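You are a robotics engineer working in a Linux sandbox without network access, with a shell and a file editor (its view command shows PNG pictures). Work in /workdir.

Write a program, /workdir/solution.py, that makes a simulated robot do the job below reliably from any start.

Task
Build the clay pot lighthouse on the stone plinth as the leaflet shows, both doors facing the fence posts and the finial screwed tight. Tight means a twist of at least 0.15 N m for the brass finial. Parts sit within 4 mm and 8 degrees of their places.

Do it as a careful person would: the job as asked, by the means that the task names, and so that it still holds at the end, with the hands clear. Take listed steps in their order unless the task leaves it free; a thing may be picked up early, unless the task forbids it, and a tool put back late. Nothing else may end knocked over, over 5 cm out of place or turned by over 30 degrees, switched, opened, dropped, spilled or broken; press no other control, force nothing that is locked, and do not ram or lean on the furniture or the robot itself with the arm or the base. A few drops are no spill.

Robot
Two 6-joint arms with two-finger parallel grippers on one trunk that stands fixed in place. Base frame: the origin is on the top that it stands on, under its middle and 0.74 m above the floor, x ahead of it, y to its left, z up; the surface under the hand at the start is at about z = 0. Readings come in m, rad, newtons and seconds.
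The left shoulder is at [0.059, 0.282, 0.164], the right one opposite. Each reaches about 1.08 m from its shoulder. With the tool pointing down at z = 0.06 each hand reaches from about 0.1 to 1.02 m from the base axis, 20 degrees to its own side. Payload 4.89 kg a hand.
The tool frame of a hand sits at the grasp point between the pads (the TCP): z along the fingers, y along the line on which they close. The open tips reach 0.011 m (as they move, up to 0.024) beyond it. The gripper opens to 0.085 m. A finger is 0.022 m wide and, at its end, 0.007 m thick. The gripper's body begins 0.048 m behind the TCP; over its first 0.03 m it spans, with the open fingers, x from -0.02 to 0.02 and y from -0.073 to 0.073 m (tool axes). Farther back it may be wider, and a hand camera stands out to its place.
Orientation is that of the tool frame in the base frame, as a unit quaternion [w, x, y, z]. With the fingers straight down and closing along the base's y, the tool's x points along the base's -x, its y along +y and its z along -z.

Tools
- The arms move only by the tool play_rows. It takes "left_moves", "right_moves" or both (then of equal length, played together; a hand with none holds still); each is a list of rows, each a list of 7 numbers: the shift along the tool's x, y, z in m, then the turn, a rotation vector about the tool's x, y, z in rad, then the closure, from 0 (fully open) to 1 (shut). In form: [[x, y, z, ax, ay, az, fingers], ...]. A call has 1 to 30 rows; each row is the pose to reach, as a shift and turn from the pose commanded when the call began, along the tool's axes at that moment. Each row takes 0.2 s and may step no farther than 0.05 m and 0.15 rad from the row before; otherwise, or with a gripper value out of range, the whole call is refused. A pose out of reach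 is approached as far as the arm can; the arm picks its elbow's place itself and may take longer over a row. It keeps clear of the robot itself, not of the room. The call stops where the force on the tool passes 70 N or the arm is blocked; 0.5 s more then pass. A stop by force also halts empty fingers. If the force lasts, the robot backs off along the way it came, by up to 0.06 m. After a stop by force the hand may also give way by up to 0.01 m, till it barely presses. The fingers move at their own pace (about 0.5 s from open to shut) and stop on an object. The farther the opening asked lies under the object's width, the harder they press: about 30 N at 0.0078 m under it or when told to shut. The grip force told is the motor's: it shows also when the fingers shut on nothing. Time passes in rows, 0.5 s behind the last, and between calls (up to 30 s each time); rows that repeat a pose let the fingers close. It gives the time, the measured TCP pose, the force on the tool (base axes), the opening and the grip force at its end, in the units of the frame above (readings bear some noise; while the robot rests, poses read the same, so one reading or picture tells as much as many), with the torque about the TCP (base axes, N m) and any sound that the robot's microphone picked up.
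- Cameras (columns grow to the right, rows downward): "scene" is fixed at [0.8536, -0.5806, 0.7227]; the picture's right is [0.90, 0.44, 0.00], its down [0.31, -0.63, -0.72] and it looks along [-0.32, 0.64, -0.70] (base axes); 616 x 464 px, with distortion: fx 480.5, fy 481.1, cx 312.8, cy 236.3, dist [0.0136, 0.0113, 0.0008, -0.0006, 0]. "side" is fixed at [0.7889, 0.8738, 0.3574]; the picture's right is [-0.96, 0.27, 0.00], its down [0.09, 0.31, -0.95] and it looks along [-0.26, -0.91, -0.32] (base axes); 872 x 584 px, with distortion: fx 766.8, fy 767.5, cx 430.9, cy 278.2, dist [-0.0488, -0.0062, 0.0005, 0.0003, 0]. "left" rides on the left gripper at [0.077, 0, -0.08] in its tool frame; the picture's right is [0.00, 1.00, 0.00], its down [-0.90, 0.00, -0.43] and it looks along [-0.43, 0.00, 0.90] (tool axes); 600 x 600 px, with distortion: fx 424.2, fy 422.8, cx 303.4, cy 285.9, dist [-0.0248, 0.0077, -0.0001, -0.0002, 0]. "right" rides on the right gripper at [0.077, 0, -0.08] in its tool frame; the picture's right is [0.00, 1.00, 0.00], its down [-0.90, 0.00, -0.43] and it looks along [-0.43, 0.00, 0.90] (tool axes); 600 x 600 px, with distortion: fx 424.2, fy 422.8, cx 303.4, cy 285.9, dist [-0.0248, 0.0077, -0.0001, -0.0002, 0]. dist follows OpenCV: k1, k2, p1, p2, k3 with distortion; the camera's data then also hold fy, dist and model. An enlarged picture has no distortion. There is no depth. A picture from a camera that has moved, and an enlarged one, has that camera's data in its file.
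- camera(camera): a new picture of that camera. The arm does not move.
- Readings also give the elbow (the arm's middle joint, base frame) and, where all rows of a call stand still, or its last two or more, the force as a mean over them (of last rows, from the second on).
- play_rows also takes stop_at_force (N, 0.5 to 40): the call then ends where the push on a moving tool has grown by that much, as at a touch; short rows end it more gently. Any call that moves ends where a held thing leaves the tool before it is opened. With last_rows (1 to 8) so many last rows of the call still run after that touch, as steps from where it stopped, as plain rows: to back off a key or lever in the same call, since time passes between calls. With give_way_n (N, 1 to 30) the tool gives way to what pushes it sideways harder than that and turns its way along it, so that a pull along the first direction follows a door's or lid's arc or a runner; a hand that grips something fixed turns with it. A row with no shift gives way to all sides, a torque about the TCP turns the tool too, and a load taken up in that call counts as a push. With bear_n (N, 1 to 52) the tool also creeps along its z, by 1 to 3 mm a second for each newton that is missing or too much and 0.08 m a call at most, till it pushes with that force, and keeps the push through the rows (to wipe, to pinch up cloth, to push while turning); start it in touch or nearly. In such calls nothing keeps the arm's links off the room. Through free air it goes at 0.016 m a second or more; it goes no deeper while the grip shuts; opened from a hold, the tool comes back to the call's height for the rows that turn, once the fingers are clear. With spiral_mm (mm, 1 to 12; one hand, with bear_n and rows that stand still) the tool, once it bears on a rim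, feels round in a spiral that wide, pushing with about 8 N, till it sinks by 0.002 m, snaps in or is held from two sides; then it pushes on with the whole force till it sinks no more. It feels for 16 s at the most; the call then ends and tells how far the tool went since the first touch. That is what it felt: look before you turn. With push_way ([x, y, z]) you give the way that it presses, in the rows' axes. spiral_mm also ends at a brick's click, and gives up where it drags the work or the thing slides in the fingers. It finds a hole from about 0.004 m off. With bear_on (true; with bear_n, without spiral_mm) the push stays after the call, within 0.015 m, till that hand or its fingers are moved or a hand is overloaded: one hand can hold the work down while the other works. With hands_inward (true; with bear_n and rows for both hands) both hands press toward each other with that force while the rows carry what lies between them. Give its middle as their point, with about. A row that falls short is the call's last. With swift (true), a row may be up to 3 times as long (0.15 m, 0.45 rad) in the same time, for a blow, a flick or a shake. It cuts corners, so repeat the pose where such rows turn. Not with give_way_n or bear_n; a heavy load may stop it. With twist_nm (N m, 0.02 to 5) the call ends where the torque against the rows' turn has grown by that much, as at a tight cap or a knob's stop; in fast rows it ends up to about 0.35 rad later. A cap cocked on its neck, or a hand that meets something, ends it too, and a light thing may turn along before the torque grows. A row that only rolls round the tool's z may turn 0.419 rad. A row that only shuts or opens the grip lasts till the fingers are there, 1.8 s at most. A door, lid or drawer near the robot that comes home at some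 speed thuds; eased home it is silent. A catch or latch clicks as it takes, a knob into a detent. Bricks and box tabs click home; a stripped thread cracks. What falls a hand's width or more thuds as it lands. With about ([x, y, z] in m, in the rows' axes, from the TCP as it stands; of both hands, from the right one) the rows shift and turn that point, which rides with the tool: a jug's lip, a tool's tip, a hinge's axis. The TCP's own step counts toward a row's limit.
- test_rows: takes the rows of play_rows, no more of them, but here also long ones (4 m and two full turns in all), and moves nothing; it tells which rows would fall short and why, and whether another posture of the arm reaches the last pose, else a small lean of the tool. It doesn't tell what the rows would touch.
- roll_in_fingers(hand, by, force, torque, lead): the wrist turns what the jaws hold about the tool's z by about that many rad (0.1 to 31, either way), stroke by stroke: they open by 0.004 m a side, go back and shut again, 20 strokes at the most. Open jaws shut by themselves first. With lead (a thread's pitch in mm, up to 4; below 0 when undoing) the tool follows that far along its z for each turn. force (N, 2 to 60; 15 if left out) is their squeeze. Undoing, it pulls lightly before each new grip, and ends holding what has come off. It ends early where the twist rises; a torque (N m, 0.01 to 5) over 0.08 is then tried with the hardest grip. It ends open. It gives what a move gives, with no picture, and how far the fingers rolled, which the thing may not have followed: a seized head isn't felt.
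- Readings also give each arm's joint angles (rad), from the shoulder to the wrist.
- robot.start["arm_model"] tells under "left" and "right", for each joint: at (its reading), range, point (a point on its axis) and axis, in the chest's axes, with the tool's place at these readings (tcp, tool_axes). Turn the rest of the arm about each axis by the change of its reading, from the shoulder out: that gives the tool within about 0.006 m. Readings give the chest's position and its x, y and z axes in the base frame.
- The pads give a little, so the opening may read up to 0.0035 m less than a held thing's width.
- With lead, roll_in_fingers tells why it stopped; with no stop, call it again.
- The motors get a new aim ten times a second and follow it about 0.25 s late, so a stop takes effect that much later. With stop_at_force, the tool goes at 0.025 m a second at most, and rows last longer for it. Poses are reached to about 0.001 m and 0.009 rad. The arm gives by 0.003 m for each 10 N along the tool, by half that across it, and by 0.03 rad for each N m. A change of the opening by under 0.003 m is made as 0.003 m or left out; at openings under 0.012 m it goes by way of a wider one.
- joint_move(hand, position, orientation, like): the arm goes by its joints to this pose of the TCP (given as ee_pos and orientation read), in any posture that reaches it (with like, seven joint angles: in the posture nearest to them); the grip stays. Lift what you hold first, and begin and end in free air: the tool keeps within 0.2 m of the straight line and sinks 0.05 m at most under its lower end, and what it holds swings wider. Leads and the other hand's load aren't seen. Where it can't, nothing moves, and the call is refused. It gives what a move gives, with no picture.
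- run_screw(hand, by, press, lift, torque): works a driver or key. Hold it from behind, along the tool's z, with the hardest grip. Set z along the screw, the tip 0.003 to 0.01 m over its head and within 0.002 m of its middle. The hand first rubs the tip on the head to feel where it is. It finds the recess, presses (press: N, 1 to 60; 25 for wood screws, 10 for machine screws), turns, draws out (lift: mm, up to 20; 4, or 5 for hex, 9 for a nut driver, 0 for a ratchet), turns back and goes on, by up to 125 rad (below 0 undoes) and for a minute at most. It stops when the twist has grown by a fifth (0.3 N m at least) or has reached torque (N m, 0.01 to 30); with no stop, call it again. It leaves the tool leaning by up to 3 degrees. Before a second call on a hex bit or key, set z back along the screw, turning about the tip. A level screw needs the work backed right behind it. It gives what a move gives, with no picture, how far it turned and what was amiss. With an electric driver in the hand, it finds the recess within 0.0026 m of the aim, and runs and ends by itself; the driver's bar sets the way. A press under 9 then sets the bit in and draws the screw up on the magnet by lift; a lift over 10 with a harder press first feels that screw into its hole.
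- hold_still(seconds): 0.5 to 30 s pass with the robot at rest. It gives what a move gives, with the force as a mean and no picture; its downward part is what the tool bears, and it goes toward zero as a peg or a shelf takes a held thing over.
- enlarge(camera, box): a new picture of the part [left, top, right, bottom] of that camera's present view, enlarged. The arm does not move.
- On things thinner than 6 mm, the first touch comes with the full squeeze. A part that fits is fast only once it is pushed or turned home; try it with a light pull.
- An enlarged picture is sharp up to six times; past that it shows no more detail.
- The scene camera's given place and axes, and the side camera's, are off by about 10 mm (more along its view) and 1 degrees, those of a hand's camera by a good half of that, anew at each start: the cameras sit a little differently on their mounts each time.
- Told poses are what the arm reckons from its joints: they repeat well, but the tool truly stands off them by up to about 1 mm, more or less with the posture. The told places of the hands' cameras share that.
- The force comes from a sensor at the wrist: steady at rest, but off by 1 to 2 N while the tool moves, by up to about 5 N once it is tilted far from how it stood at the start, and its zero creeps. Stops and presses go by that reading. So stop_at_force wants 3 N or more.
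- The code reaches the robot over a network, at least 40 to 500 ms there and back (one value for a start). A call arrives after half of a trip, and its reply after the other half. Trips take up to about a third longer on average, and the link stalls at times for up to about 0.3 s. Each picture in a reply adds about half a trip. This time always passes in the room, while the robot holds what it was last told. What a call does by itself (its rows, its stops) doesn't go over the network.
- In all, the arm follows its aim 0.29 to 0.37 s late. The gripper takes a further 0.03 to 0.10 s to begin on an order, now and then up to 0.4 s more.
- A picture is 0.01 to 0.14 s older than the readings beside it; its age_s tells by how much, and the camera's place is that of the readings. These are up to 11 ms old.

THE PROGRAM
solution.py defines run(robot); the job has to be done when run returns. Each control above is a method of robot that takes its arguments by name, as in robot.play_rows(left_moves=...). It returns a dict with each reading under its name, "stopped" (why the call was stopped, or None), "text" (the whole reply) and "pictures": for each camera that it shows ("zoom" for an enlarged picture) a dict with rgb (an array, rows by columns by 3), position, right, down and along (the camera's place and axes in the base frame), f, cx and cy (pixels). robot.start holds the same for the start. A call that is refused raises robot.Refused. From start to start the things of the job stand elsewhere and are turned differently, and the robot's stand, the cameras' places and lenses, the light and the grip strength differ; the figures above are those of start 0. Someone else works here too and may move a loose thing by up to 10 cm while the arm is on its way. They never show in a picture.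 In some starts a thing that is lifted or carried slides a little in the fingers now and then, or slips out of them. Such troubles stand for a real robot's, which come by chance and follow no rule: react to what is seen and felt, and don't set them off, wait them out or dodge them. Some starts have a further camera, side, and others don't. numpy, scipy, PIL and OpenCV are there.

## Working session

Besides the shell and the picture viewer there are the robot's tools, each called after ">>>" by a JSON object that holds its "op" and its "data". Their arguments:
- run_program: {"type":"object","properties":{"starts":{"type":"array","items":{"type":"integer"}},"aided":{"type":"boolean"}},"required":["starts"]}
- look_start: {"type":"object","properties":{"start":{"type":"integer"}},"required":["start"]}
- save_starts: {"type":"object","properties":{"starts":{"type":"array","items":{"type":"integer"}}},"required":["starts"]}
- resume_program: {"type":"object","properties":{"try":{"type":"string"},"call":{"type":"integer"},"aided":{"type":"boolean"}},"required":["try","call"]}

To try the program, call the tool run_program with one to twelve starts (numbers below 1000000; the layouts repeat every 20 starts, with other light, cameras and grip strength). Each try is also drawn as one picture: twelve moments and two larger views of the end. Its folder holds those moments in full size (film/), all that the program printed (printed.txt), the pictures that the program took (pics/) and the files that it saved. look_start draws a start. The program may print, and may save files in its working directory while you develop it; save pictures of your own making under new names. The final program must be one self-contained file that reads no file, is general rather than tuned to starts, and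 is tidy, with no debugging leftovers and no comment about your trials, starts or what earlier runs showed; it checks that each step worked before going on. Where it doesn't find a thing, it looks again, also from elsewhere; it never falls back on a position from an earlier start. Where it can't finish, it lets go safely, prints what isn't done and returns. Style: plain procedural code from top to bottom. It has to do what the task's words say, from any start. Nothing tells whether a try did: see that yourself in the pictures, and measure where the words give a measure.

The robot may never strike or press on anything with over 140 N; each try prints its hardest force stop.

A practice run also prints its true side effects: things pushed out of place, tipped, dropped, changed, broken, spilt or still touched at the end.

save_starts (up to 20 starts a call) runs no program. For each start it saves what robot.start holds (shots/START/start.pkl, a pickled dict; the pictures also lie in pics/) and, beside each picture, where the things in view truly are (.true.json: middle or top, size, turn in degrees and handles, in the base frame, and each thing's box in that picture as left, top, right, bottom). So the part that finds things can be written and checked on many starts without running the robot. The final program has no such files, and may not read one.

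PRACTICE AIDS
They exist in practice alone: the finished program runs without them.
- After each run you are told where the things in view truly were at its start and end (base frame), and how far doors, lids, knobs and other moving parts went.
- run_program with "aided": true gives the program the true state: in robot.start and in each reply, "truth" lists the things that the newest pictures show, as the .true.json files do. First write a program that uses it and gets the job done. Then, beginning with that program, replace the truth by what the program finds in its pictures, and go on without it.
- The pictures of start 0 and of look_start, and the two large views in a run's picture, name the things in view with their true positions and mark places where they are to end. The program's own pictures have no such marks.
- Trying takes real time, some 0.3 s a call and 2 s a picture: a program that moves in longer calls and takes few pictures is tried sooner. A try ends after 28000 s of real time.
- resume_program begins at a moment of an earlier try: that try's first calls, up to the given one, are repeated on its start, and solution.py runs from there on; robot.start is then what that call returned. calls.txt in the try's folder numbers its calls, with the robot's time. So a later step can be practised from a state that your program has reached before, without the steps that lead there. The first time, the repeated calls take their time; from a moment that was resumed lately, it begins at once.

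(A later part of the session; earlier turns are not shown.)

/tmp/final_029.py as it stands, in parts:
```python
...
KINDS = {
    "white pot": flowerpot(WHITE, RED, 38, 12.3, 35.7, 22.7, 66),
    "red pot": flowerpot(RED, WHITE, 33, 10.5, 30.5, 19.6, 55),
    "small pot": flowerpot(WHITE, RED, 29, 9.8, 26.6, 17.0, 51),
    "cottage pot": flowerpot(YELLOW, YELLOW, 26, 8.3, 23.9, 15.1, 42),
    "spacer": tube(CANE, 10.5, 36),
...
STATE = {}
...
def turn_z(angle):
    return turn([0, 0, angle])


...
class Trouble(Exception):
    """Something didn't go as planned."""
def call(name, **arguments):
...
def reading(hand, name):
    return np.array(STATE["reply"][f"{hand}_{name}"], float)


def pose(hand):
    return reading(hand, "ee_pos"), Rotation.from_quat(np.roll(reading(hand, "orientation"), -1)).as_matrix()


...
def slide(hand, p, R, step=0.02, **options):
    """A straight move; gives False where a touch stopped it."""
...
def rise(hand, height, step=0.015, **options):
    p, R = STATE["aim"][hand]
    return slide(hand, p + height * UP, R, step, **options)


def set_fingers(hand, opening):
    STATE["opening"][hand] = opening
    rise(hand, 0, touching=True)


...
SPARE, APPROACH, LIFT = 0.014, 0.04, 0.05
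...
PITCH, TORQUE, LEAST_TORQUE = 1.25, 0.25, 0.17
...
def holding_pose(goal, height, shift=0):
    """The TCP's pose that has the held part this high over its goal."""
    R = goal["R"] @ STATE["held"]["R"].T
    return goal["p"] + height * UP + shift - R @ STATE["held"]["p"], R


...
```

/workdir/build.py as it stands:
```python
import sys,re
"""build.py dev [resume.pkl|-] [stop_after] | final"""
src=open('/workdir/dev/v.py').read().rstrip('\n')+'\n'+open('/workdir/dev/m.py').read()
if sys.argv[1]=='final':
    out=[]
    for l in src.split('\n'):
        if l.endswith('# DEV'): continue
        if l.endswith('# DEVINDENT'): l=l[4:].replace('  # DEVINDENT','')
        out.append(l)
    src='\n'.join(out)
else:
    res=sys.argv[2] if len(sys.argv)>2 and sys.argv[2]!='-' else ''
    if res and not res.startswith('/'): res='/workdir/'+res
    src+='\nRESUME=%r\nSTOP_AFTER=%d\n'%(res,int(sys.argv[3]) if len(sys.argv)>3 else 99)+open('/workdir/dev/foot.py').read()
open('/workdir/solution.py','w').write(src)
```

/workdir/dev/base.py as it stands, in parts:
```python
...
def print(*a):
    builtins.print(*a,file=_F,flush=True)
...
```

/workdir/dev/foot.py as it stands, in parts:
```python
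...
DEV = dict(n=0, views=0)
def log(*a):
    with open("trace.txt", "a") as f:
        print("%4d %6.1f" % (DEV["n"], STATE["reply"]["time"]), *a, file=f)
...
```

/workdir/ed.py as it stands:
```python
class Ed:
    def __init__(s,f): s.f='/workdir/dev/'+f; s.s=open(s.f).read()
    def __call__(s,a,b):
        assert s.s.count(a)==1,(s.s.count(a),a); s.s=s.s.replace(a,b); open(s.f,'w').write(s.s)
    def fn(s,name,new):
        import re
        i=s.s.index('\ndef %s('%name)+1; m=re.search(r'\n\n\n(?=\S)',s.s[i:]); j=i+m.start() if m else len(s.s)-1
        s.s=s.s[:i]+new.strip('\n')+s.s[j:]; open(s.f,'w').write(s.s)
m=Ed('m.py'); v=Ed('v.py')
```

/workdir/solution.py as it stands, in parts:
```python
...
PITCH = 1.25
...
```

```bash
cd /workdir && cat runs/035_start116/printed.txt | cut -c1-240
```

```text
20 0.25 {'lead': 1.25} | : 17.279 / strokes: 7 [0.4561, 0.0501, 0.2472] [-71.0, 171.0]
9 0.25 {'lead': 1.25} | : 9.006 / strokes: 4 [0.4548, 0.0498, 0.2456] [-71.0, 13.0]
cycle 0
4.0 0.25 {'lead': 1.25} | : 3.997 / strokes: 3 [0.4549, 0.0503, 0.2444] [-72.0, 144.0]
4.0 0.25 {'lead': 1.25} | : 3.997 / strokes: 5 [0.4548, 0.0507, 0.2439] [-79.0, 103.0]
4.0 0.25 {'lead': 1.25} | : 3.997 / strokes: 6 [0.455, 0.0507, 0.2432] [-84.0, 95.0]
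4.0 0.25 {'lead': 1.25} | : 3.997 / strokes: 5 [0.4549, 0.0512, 0.2425] [-87.0, 91.0]
    [(0.07, 239, 91), (0.03, 236, 91), (0.1, 232, 91), (0.17, 232, 91), (0.19, 236, 90), (0.15, 236, 90), (0.13, 239, 90), (0.1, 239, 89), (0.09, 239, 89)]
-3.5 0.6 {'lead': -1.25, 'force': 60} | : -3.491 / strokes: 2 [0.4553, 0.0521, 0.2448] [-87.0, 92.0]
cycle 1
4.37 0.25 {'lead': 1.25} | : 3.857 / strokes: 4 / stopped: torque asked for [0.4549, 0.0518, 0.2442] [-89.0, 89.0]
    [(0.15, 236, 89), (0.17, 239, 89), (0.12, 239, 88), (0.1, 239, 88), (0.05, 236, 88), (0.02, 236, 88), (0.15, 232, 88), (0.21, 236, 88), (0.21, 236, 87)]
-3.5 0.6 {'lead': -1.25, 'force': 60} | : -3.491 / strokes: 3 [0.4545, 0.052, 0.2449] [-89.0, 90.0]
cycle 2
4.74 0.25 {'lead': 1.25} | : 4.747 / strokes: 5 [0.4546, 0.0517, 0.2441] [-91.0, 87.0]
4.74 0.25 {'lead': 1.25} | : 4.747 / strokes: 3 [0.4534, 0.0522, 0.2435] [-93.0, 84.0]
4.74 0.25 {'lead': 1.25} | : 4.747 / strokes: 3 [0.4542, 0.0534, 0.243] [-94.0, 83.0]
4.74 0.25 {'lead': 1.25} | : 4.747 / strokes: 3 [0.4555, 0.0528, 0.2425] [-96.0, 81.0]
    [(0.22, 236, 80), (0.2, 236, 80), (0.18, 239, 79), (0.13, 239, 79), (0.08, 239, 79), (0.04, 236, 79), (0.07, 232, 79), (0.04, 232, 79), (0.04, 232, 79)]
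-3.5 0.6 {'lead': -1.25, 'force': 60} | : -3.491 / strokes: 2 [0.4538, 0.0528, 0.2449] [-95.0, 82.0]
cycle 3
5.109999999999999 0.25 {'lead': 1.25} | : 5.114 / strokes: 3 [0.4533, 0.0525, 0.2441] [-96.0, 80.0]
5.109999999999999 0.25 {'lead': 1.25} | : 5.114 / strokes: 3 [0.4535, 0.0527, 0.2434] [-97.0, 79.0]
5.109999999999999 0.25 {'lead': 1.25} | : 5.114 / strokes: 4 [0.4517, 0.0531, 0.2425] [-99.0, 77.0]
5.109999999999999 0.25 {'lead': 1.25} | : 5.114 / strokes: 4 [0.4528, 0.0533, 0.2426] [-100.0, 75.0]
    [(0.18, 239, 75), (0.14, 239, 75), (0.11, 239, 75), (0.07, 236, 75), (0.01, 236, 75), (0.15, 232, 75), (0.22, 236, 74), (0.18, 236, 74), (0.18, 239, 74)]
-3.5 0.6 {'lead': -1.25, 'force': 60} | : -3.491 / strokes: 2 [0.4533, 0.055, 0.2447] [-100.0, 76.0]
cycle 4
5.48 0.25 {'lead': 1.25} | : 5.428 / strokes: 7 / stopped: it turns too hard, or the strokes slip, at about 0.24 N m [0.4531, 0.054, 0.2436] [-102.0, 73.0]
    [(0.19, 236, 73), (0.17, 239, 73), (0.13, 239, 73), (0.08, 239, 73), (0.01, 236, 73), (0.06, 232, 73), (0.17, 232, 73), (0.2, 236, 72), (0.19, 236, 72)]
-3.5 0.6 {'lead': -1.25, 'force': 60} | : -3.491 / strokes: 2 [0.4526, 0.0541, 0.2447] [-101.0, 74.0]
cycle 5
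5.85 0.25 {'lead': 1.25} | : 5.847 / strokes: 4 [0.4531, 0.0536, 0.2441] [-102.0, 73.0]
5.85 0.25 {'lead': 1.25} | : 5.847 / strokes: 7 [0.4527, 0.0543, 0.2428] [-104.0, 71.0]
5.85 0.25 {'lead': 1.25} | : 5.253 / strokes: 6 / stopped: torque asked for [0.4527, 0.0549, 0.2418] [-105.0, 69.0]
    [(0.19, 236, 68), (0.18, 239, 68), (0.14, 239, 68), (0.1, 239, 68), (0.03, 236, 68), (0.0, 236, 68), (0.15, 232, 68), (0.21, 236, 68), (0.18, 236, 68)]
-3.5 0.6 {'lead': -1.25, 'force': 60} | : -3.491 / strokes: 3 [0.4522, 0.0551, 0.2455] [-104.0, 70.0]
cycle 6
6.22 0.25 {'lead': 1.25} | : 6.213 / strokes: 7 [0.4518, 0.0546, 0.244] [-105.0, 69.0]
6.22 0.25 {'lead': 1.25} | : 6.213 / strokes: 6 [0.4518, 0.0556, 0.2431] [-106.0, 68.0]
6.22 0.25 {'lead': 1.25} | : 6.056 / strokes: 7 [0.4515, 0.0555, 0.2424] [-108.0, 66.0]
6.22 0.25 {'lead': 1.25} | : 5.568 / strokes: 8 [0.4514, 0.0565, 0.2407] [-109.0, 64.0]
    [(0.21, 236, 64), (0.18, 236, 63), (0.13, 239, 63), (0.1, 239, 63), (0.04, 236, 63), (-0.02, 236, 63), (0.11, 232, 63), (0.2, 232, 63), (0.18, 236, 63)]
-3.5 0.6 {'lead': -1.25, 'force': 60} | : -3.491 / strokes: 2 [0.4513, 0.0573, 0.2448] [-109.0, 65.0]
```

```bash
cd /workdir && cp /tmp/final_029.py solution.py && for f in call reading pose set_fingers slide rise play; do awk -v f="^def $f\\\\(" '$0~f{p=1;print;next} p&&/^def |^# ---/{exit} p' solution.py; done; sed -n 1515,1530p solution.py; grep -n "def screw_tight" -A24 dev/m.py; sed -n '/^def leaflet_steps/,$p' solution.py | sed -n 18,170p
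```

```text
def call(name, **arguments):
    robot = STATE["robot"]
    try:
        reply = getattr(robot, name)(**arguments)
    except robot.Refused as refusal:
        raise Trouble(f"{name} was refused: {refusal}") from None
    if "left_ee_pos" in reply:
        STATE["reply"] = reply
    if "hand" in arguments:
        STATE["aim"][arguments["hand"]] = pose(arguments["hand"])
    return reply


def reading(hand, name):
    return np.array(STATE["reply"][f"{hand}_{name}"], float)


def pose(hand):
    return reading(hand, "ee_pos"), Rotation.from_quat(np.roll(reading(hand, "orientation"), -1)).as_matrix()


def set_fingers(hand, opening):
    STATE["opening"][hand] = opening
    rise(hand, 0, touching=True)


def slide(hand, p, R, step=0.02, **options):
    """A straight move; gives False where a touch stopped it."""
    p0, R0 = STATE["aim"][hand]
    spin = rotvec(R @ R0.T)
    count = int(max(np.linalg.norm(p - p0) / step, np.linalg.norm(spin) / 0.1)) + 1
    share = np.arange(1, count + 1)[:, None] / count
    return play(hand, p0 + share * (p - p0), turn(share * spin) @ R0, **options)


def rise(hand, height, step=0.015, **options):
    p, R = STATE["aim"][hand]
    return slide(hand, p + height * UP, R, step, **options)


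def play(hand, places, axes, touching=False, **options):
    """Takes the TCP through these poses; gives False where a touch or a block stopped it.

    Rows count from the commanded pose, which is kept as "aim". In free air the aim is drawn
    toward the measured pose, which takes out the arm's steady error."""
    closure = float(np.clip(1 - STATE["opening"][hand] / OPEN, 0, 1))
    for first in range(0, len(places), 20):
        (p0, R0), poses = STATE["aim"][hand], list(zip(places, axes))[first:first + 20]
        rows = [[*map(float, (p - p0) @ R0), *map(float, rotvec(R0.T @ R)), closure] for p, R in poses]
        stopped = call("play_rows", **{f"{hand}_moves": rows}, **options)["stopped"]
        (p, R), (p1, R1) = poses[-1], pose(hand)
        short = np.linalg.norm(p1 - p) > 0.01
        share = 1 if stopped or short else 0 if touching else 0.5
        STATE["aim"][hand] = p + share * (p1 - p), turn(share * rotvec(R1 @ R.T)) @ R
        check_hold(hand, stopped)
        if stopped:
            return False
        if short:
            raise Trouble("the arm fell short")
    return True


            forget(parts[0])
            raise Trouble(f"there is no room to take the {goal['kind']}")
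        return plan


# ---------------------------------------------------------------- taking and setting down

RINGS = [radius * turn_z(2 * np.pi * k / count + 100 * radius)[:, 0]
         for radius, count in ((0, 1), (0.0015, 5), (0.003, 10)) for k in range(count)]
PITCH, TORQUE, LEAST_TORQUE = 1.25, 0.25, 0.17


def squared(R):
    """A held part's axes in the tool's frame, once the pads have turned it parallel or square to them."""
    return turn(np.cross(R[:, 2], unit(R[:, 2] * ([1, 0, 1] if abs(R[1, 2]) < 0.8 else [0, 1, 0])))) @ R

1021:def screw_tight(hand, goal):
1022-    """Turns the finial down the rod's thread till the wrist feels the torque, with the finial low.
1023-
1024-    Where the pads slip on the seated finial, less torque is asked for, but still enough."""
1025-    low, torque, STATE["held"] = holding_pose(goal, 0)[0][2], TORQUE, None
1026-    STATE["opening"][hand] = 2 * KINDS["finial"]["radius"] + SPARE
1027-    for by in (20, 13, 8, 6, 6, 6, 6, 6):
1028-        stopped = call("roll_in_fingers", hand=hand, by=by, lead=PITCH, torque=torque)["stopped"]
1029-        height = pose(hand)[0][2] - low
1030-        log("screw", stopped, STATE["reply"].get("fingers rolled"), "%.1f" % (height * 1000), torque)  # DEV
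1031-        if "torque asked" in str(stopped) and height < 0.004:
1032-            print(f"The finial took a twist of {torque:.2f} N m.")
1033-            return
1034-        if "nothing" in str(stopped):
1035-            raise Trouble("the finial has left the fingers")
1036-        if stopped and height >= 0.004:
1037-            call("roll_in_fingers", hand=hand, by=-3, lead=-PITCH)
1038-        elif height < -0.0005:
1039-            torque = max(torque - 0.04, LEAST_TORQUE)
1040-            set_fingers(hand, STATE["opening"][hand])
1041-            rise(hand, 0.0005 - height)
1042-    raise Trouble("the finial doesn't get tight")
1043-
1044-
1045-def let_go(hand):


def seen_at_seat(step, view, raised=0.0):
    """The step's part as a view shows it at its seat, or None."""
    seat_ = located(view["hand"], step)
    seat_["p"] = seat_["p"] + raised * UP
    part = fit_part([view], seat_, ties(0.02, 0.0015, 0.001), (0.003, 0.002, 0.0012), trust=0.7)
    if part["score"] > 0.5 and np.linalg.norm(centre(part) - centre(seat_)) < 0.0035 and lean(part) < 0.1:
        return part
    return None


def accept(step, view, tight):
    """Counts a step as done if a view shows its part seated, with the door to the fence and the
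    finial tight. A seated part that fails in these counts as loose again. Gives False for an empty seat."""
    track_plinth(view)
    part = seen_at_seat(step, view)
    if step["screw"] and not tight:
        part = part or seen_at_seat(step, view, 0.005)
    if part is None:
        return False
    part["flat"] = part["sure"] = done = True
    if step["screw"] and not tight:
        part["clear"], done = 0, False
    elif step["door"]:
        STATE["loose"].append(part)
        learn_door(part, [view])
        forget(part)
        error = np.degrees(yaw_of(part["R"] @ STATE["plinth"]["right"]["R"].T))
        done = abs(error) < 5
    STATE["built" if done else "loose"].append(part)
    return True


def look_for_seated(step, tight=False):
    """Looks at a step's seat from two sides, and accepts what stands there."""
    seat_ = located("right", step)
    return any(accept(step, look_at(centre(seat_), seat_["R"] @ [1, side, 2]), tight) for side in (-0.7, 0.7))


def advance(step):
    """One move toward a step: a part goes to its seat, or to a free place on the way there."""
    if not STATE["held"]:
        plinth_has_moved()
        plan = choose_move(located("right", step))
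        STATE["trying"] = (plan["hand"], plan["grip"]["tilt"])
        take(plan)
    hand = STATE["busy"]
    part = set_down(hand)
    if "place" not in part:
        STATE["loose"].append(part)
        if part["sure"]:
            confirm(part, [snap(hand)])
        return
    plinth_has_moved()
    if not accept(step, snap(hand), tight=True) and not look_for_seated(step, tight=True):
        raise Trouble(f"the {step['kind']} isn't on its seat")


def put_aside():
    """Makes the free places on the bench the held part's goals."""
    spots = free_spots(held_part(), 10)
    STATE["held"].update(goals=spots + [stop for spot in spots[:3] for stop in fallen_stops(spot)], yaw=0.0)


def recover(step):
    """Gets clear after a trouble. A part still held is tried once more and then put aside;
    a part that was lost is looked for."""
    hand, held = STATE["busy"], STATE["held"]
    STATE["failed"].append(STATE["trying"])
    if held:
        rise(hand, max(STATE["clear"] - pose(hand)[0][2], 0), 0.005, touching=True)
        held["misses"] += 1
        if held["misses"] > 1:
            put_aside()
        return
    if STATE["opening"][hand] < OPEN:
        STATE["opening"][hand] = max(STATE["opening"][hand], reading(hand, "width") + SPARE)
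        let_go(hand)
    plinth_has_moved()
    near_seat = np.hypot(*(STATE["last"] - located("right", step)["p"])[:2]) < 0.05
    if step["kind"] in missing_kinds() and near_seat:
        look_for_seated(step)
    if missing_kinds():
        search_near(STATE["last"])


def undone():
    done = [part["number"] for part in STATE["built"]]
    return [step for step in leaflet_steps() if step["number"] not in done]


def build():
    """Works through the leaflet, with a limited number of moves for each part."""
    while undone():
        step, troubled = undone()[0], False
        STATE["failed"] = []
        for _ in range(30):
            try:
                recover(step) if troubled else advance(step)
                troubled = False
            except Trouble as trouble:
                print("Trouble:", trouble)
                troubled = True
            if STATE["built"] and STATE["built"][-1]["number"] == step["number"]:
                break
        else:
            raise Trouble(f"the {step['kind']} couldn't be brought to its place")


def withdraw():
    """Puts down what is still held and takes the hand out of the way."""
    hand = STATE["busy"]
    if STATE["held"]:
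        try:
            rise(hand, max(STATE["clear"] - pose(hand)[0][2], 0), 0.005, touching=True)
            put_aside()
            STATE["loose"].append(set_down(hand))
        except Trouble:
            rise(hand, -pose(hand)[0][2], 0.005, stop_at_force=5)
    if STATE["opening"][hand] < OPEN:
        let_go(hand)
    park(hand)


def run(robot):
    unknown_bench = dict(p=np.array([0.5, 0.04, 0]), R=np.eye(3), half=np.array([0.28, 0.22]), top=0.235)
    STATE.update(robot=robot, reply=robot.start, mount={hand: np.zeros(6) for hand in HANDS}, wood={}, plinth={},
                 watched={}, opening=dict.fromkeys(HANDS, OPEN), busy=None, held=None, trying=None, loose=[],
                 built=[], last=unknown_bench["p"], boards=[unknown_bench], failed=[])
    STATE["aim"] = {hand: pose(hand) for hand in HANDS}
    try:
        survey()
        build()
    except Trouble as trouble:
        print("Stopped:", trouble)
    try:
        withdraw()
    except Trouble as trouble:
        print("The hand isn't clear:", trouble)
    print("Not done: " + ", ".join(step["kind"] for step in undone()) if undone() else "The lighthouse is built.")
```

```bash
cd /workdir && python3 - <<'E'
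from ed import *
m.fn("screw_tight", '''def twist_held(hand):
    """Grips the seated finial and turns it on in small steps; gives the greatest twist felt at the wrist."""
    opening, idle, twist = STATE["opening"][hand], reading(hand, "wrist_torque")[2], 0.0
    set_fingers(hand, 0)
    for _ in range(12):
        p, R = STATE["aim"][hand]
        slide(hand, p, R @ turn_z(0.07), touching=True)
        twist = max(twist, reading(hand, "wrist_torque")[2] - idle)
        if twist >= LEAST_TORQUE:
            break
    set_fingers(hand, opening)
    return twist


def screw_tight(hand, goal):
    """Turns the finial down the rod's thread till the wrist feels the torque, with the finial low.

    It counts as tight if it then holds enough twist in a new grip, or takes the torque a second time.
    Where the pads slip on the seated finial, less torque is asked for, but still enough."""
    low, torque, stops, STATE["held"] = holding_pose(goal, 0)[0][2], TORQUE, 0, None
    STATE["opening"][hand] = 2 * KINDS["finial"]["radius"] + SPARE
    for by in (20, 13, 8, 6, 6, 6, 6, 6, 6):
        stopped = call("roll_in_fingers", hand=hand, by=by, lead=PITCH, torque=torque)["stopped"]
        height = pose(hand)[0][2] - low
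        log("screw", stopped, STATE["reply"].get("fingers rolled"), "%.1f" % (height * 1000), torque)  # DEV
        if "torque asked" in str(stopped) and height < 0.004:
            stops, twist = stops + 1, twist_held(hand)
            if twist >= LEAST_TORQUE or stops == 2:
                print(f"The finial took a twist of {torque:.2f} N m and held {twist:.2f} N m in a new grip.")
                return
        if "nothing" in str(stopped):
            raise Trouble("the finial has left the fingers")
        if stopped and height >= 0.004:
            call("roll_in_fingers", hand=hand, by=-3, lead=-PITCH)
        elif height < -0.0005:
            torque = max(torque - 0.04, LEAST_TORQUE)
            set_fingers(hand, STATE["opening"][hand])
            rise(hand, 0.0005 - height)
    raise Trouble("the finial doesn't get tight")
''')
E
python3 build.py final && diff /tmp/final_029.py solution.py; awk 'length>120' solution.py; grep -n "^def check_hold" -A22 solution.py; python3 -m pyflakes solution.py 2>&1 | head
```

```text
1687a1688,1701
> def twist_held(hand):
>     """Grips the seated finial and turns it on in small steps; gives the greatest twist felt at the wrist."""
>     opening, idle, twist = STATE["opening"][hand], reading(hand, "wrist_torque")[2], 0.0
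>     set_fingers(hand, 0)
>     for _ in range(12):
>         p, R = STATE["aim"][hand]
>         slide(hand, p, R @ turn_z(0.07), touching=True)
>         twist = max(twist, reading(hand, "wrist_torque")[2] - idle)
>         if twist >= LEAST_TORQUE:
>             break
>     set_fingers(hand, opening)
>     return twist
> 
> 
1690a1705
>     It counts as tight if it then holds enough twist in a new grip, or takes the torque a second time.
1692c1707
<     low, torque, STATE["held"] = holding_pose(goal, 0)[0][2], TORQUE, None
---
>     low, torque, stops, STATE["held"] = holding_pose(goal, 0)[0][2], TORQUE, 0, None
1694c1709
<     for by in (20, 13, 8, 6, 6, 6, 6, 6):
---
>     for by in (20, 13, 8, 6, 6, 6, 6, 6, 6):
1698,1699c1713,1716
<             print(f"The finial took a twist of {torque:.2f} N m.")
<             return
---
>             stops, twist = stops + 1, twist_held(hand)
>             if twist >= LEAST_TORQUE or stops == 2:
>                 print(f"The finial took a twist of {torque:.2f} N m and held {twist:.2f} N m in a new grip.")
>                 return
929:def check_hold(hand, stopped):
930-    if "left the tool" in str(stopped):
931-        call("hold_still", seconds=1)
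932-    held = STATE["held"]
933-    if held and reading(hand, "width") < held["width"] / 2:
934-        STATE.update(held=None, last=pose(hand)[0])
935-        raise Trouble(f"the {held['kind']} slipped out of the fingers")
936-
937-
938-def play(hand, places, axes, touching=False, **options):
939-    """Takes the TCP through these poses; gives False where a touch or a block stopped it.
940-
941-    Rows count from the commanded pose, which is kept as "aim". In free air the aim is drawn
942-    toward the measured pose, which takes out the arm's steady error."""
943-    closure = float(np.clip(1 - STATE["opening"][hand] / OPEN, 0, 1))
944-    for first in range(0, len(places), 20):
945-        (p0, R0), poses = STATE["aim"][hand], list(zip(places, axes))[first:first + 20]
946-        rows = [[*map(float, (p - p0) @ R0), *map(float, rotvec(R0.T @ R)), closure] for p, R in poses]
947-        stopped = call("play_rows", **{f"{hand}_moves": rows}, **options)["stopped"]
948-        (p, R), (p1, R1) = poses[-1], pose(hand)
949-        short = np.linalg.norm(p1 - p) > 0.01
950-        share = 1 if stopped or short else 0 if touching else 0.5
951-        STATE["aim"][hand] = p + share * (p1 - p), turn(share * rotvec(R1 @ R.T)) @ R
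python3.13: No module named pyflakes
```

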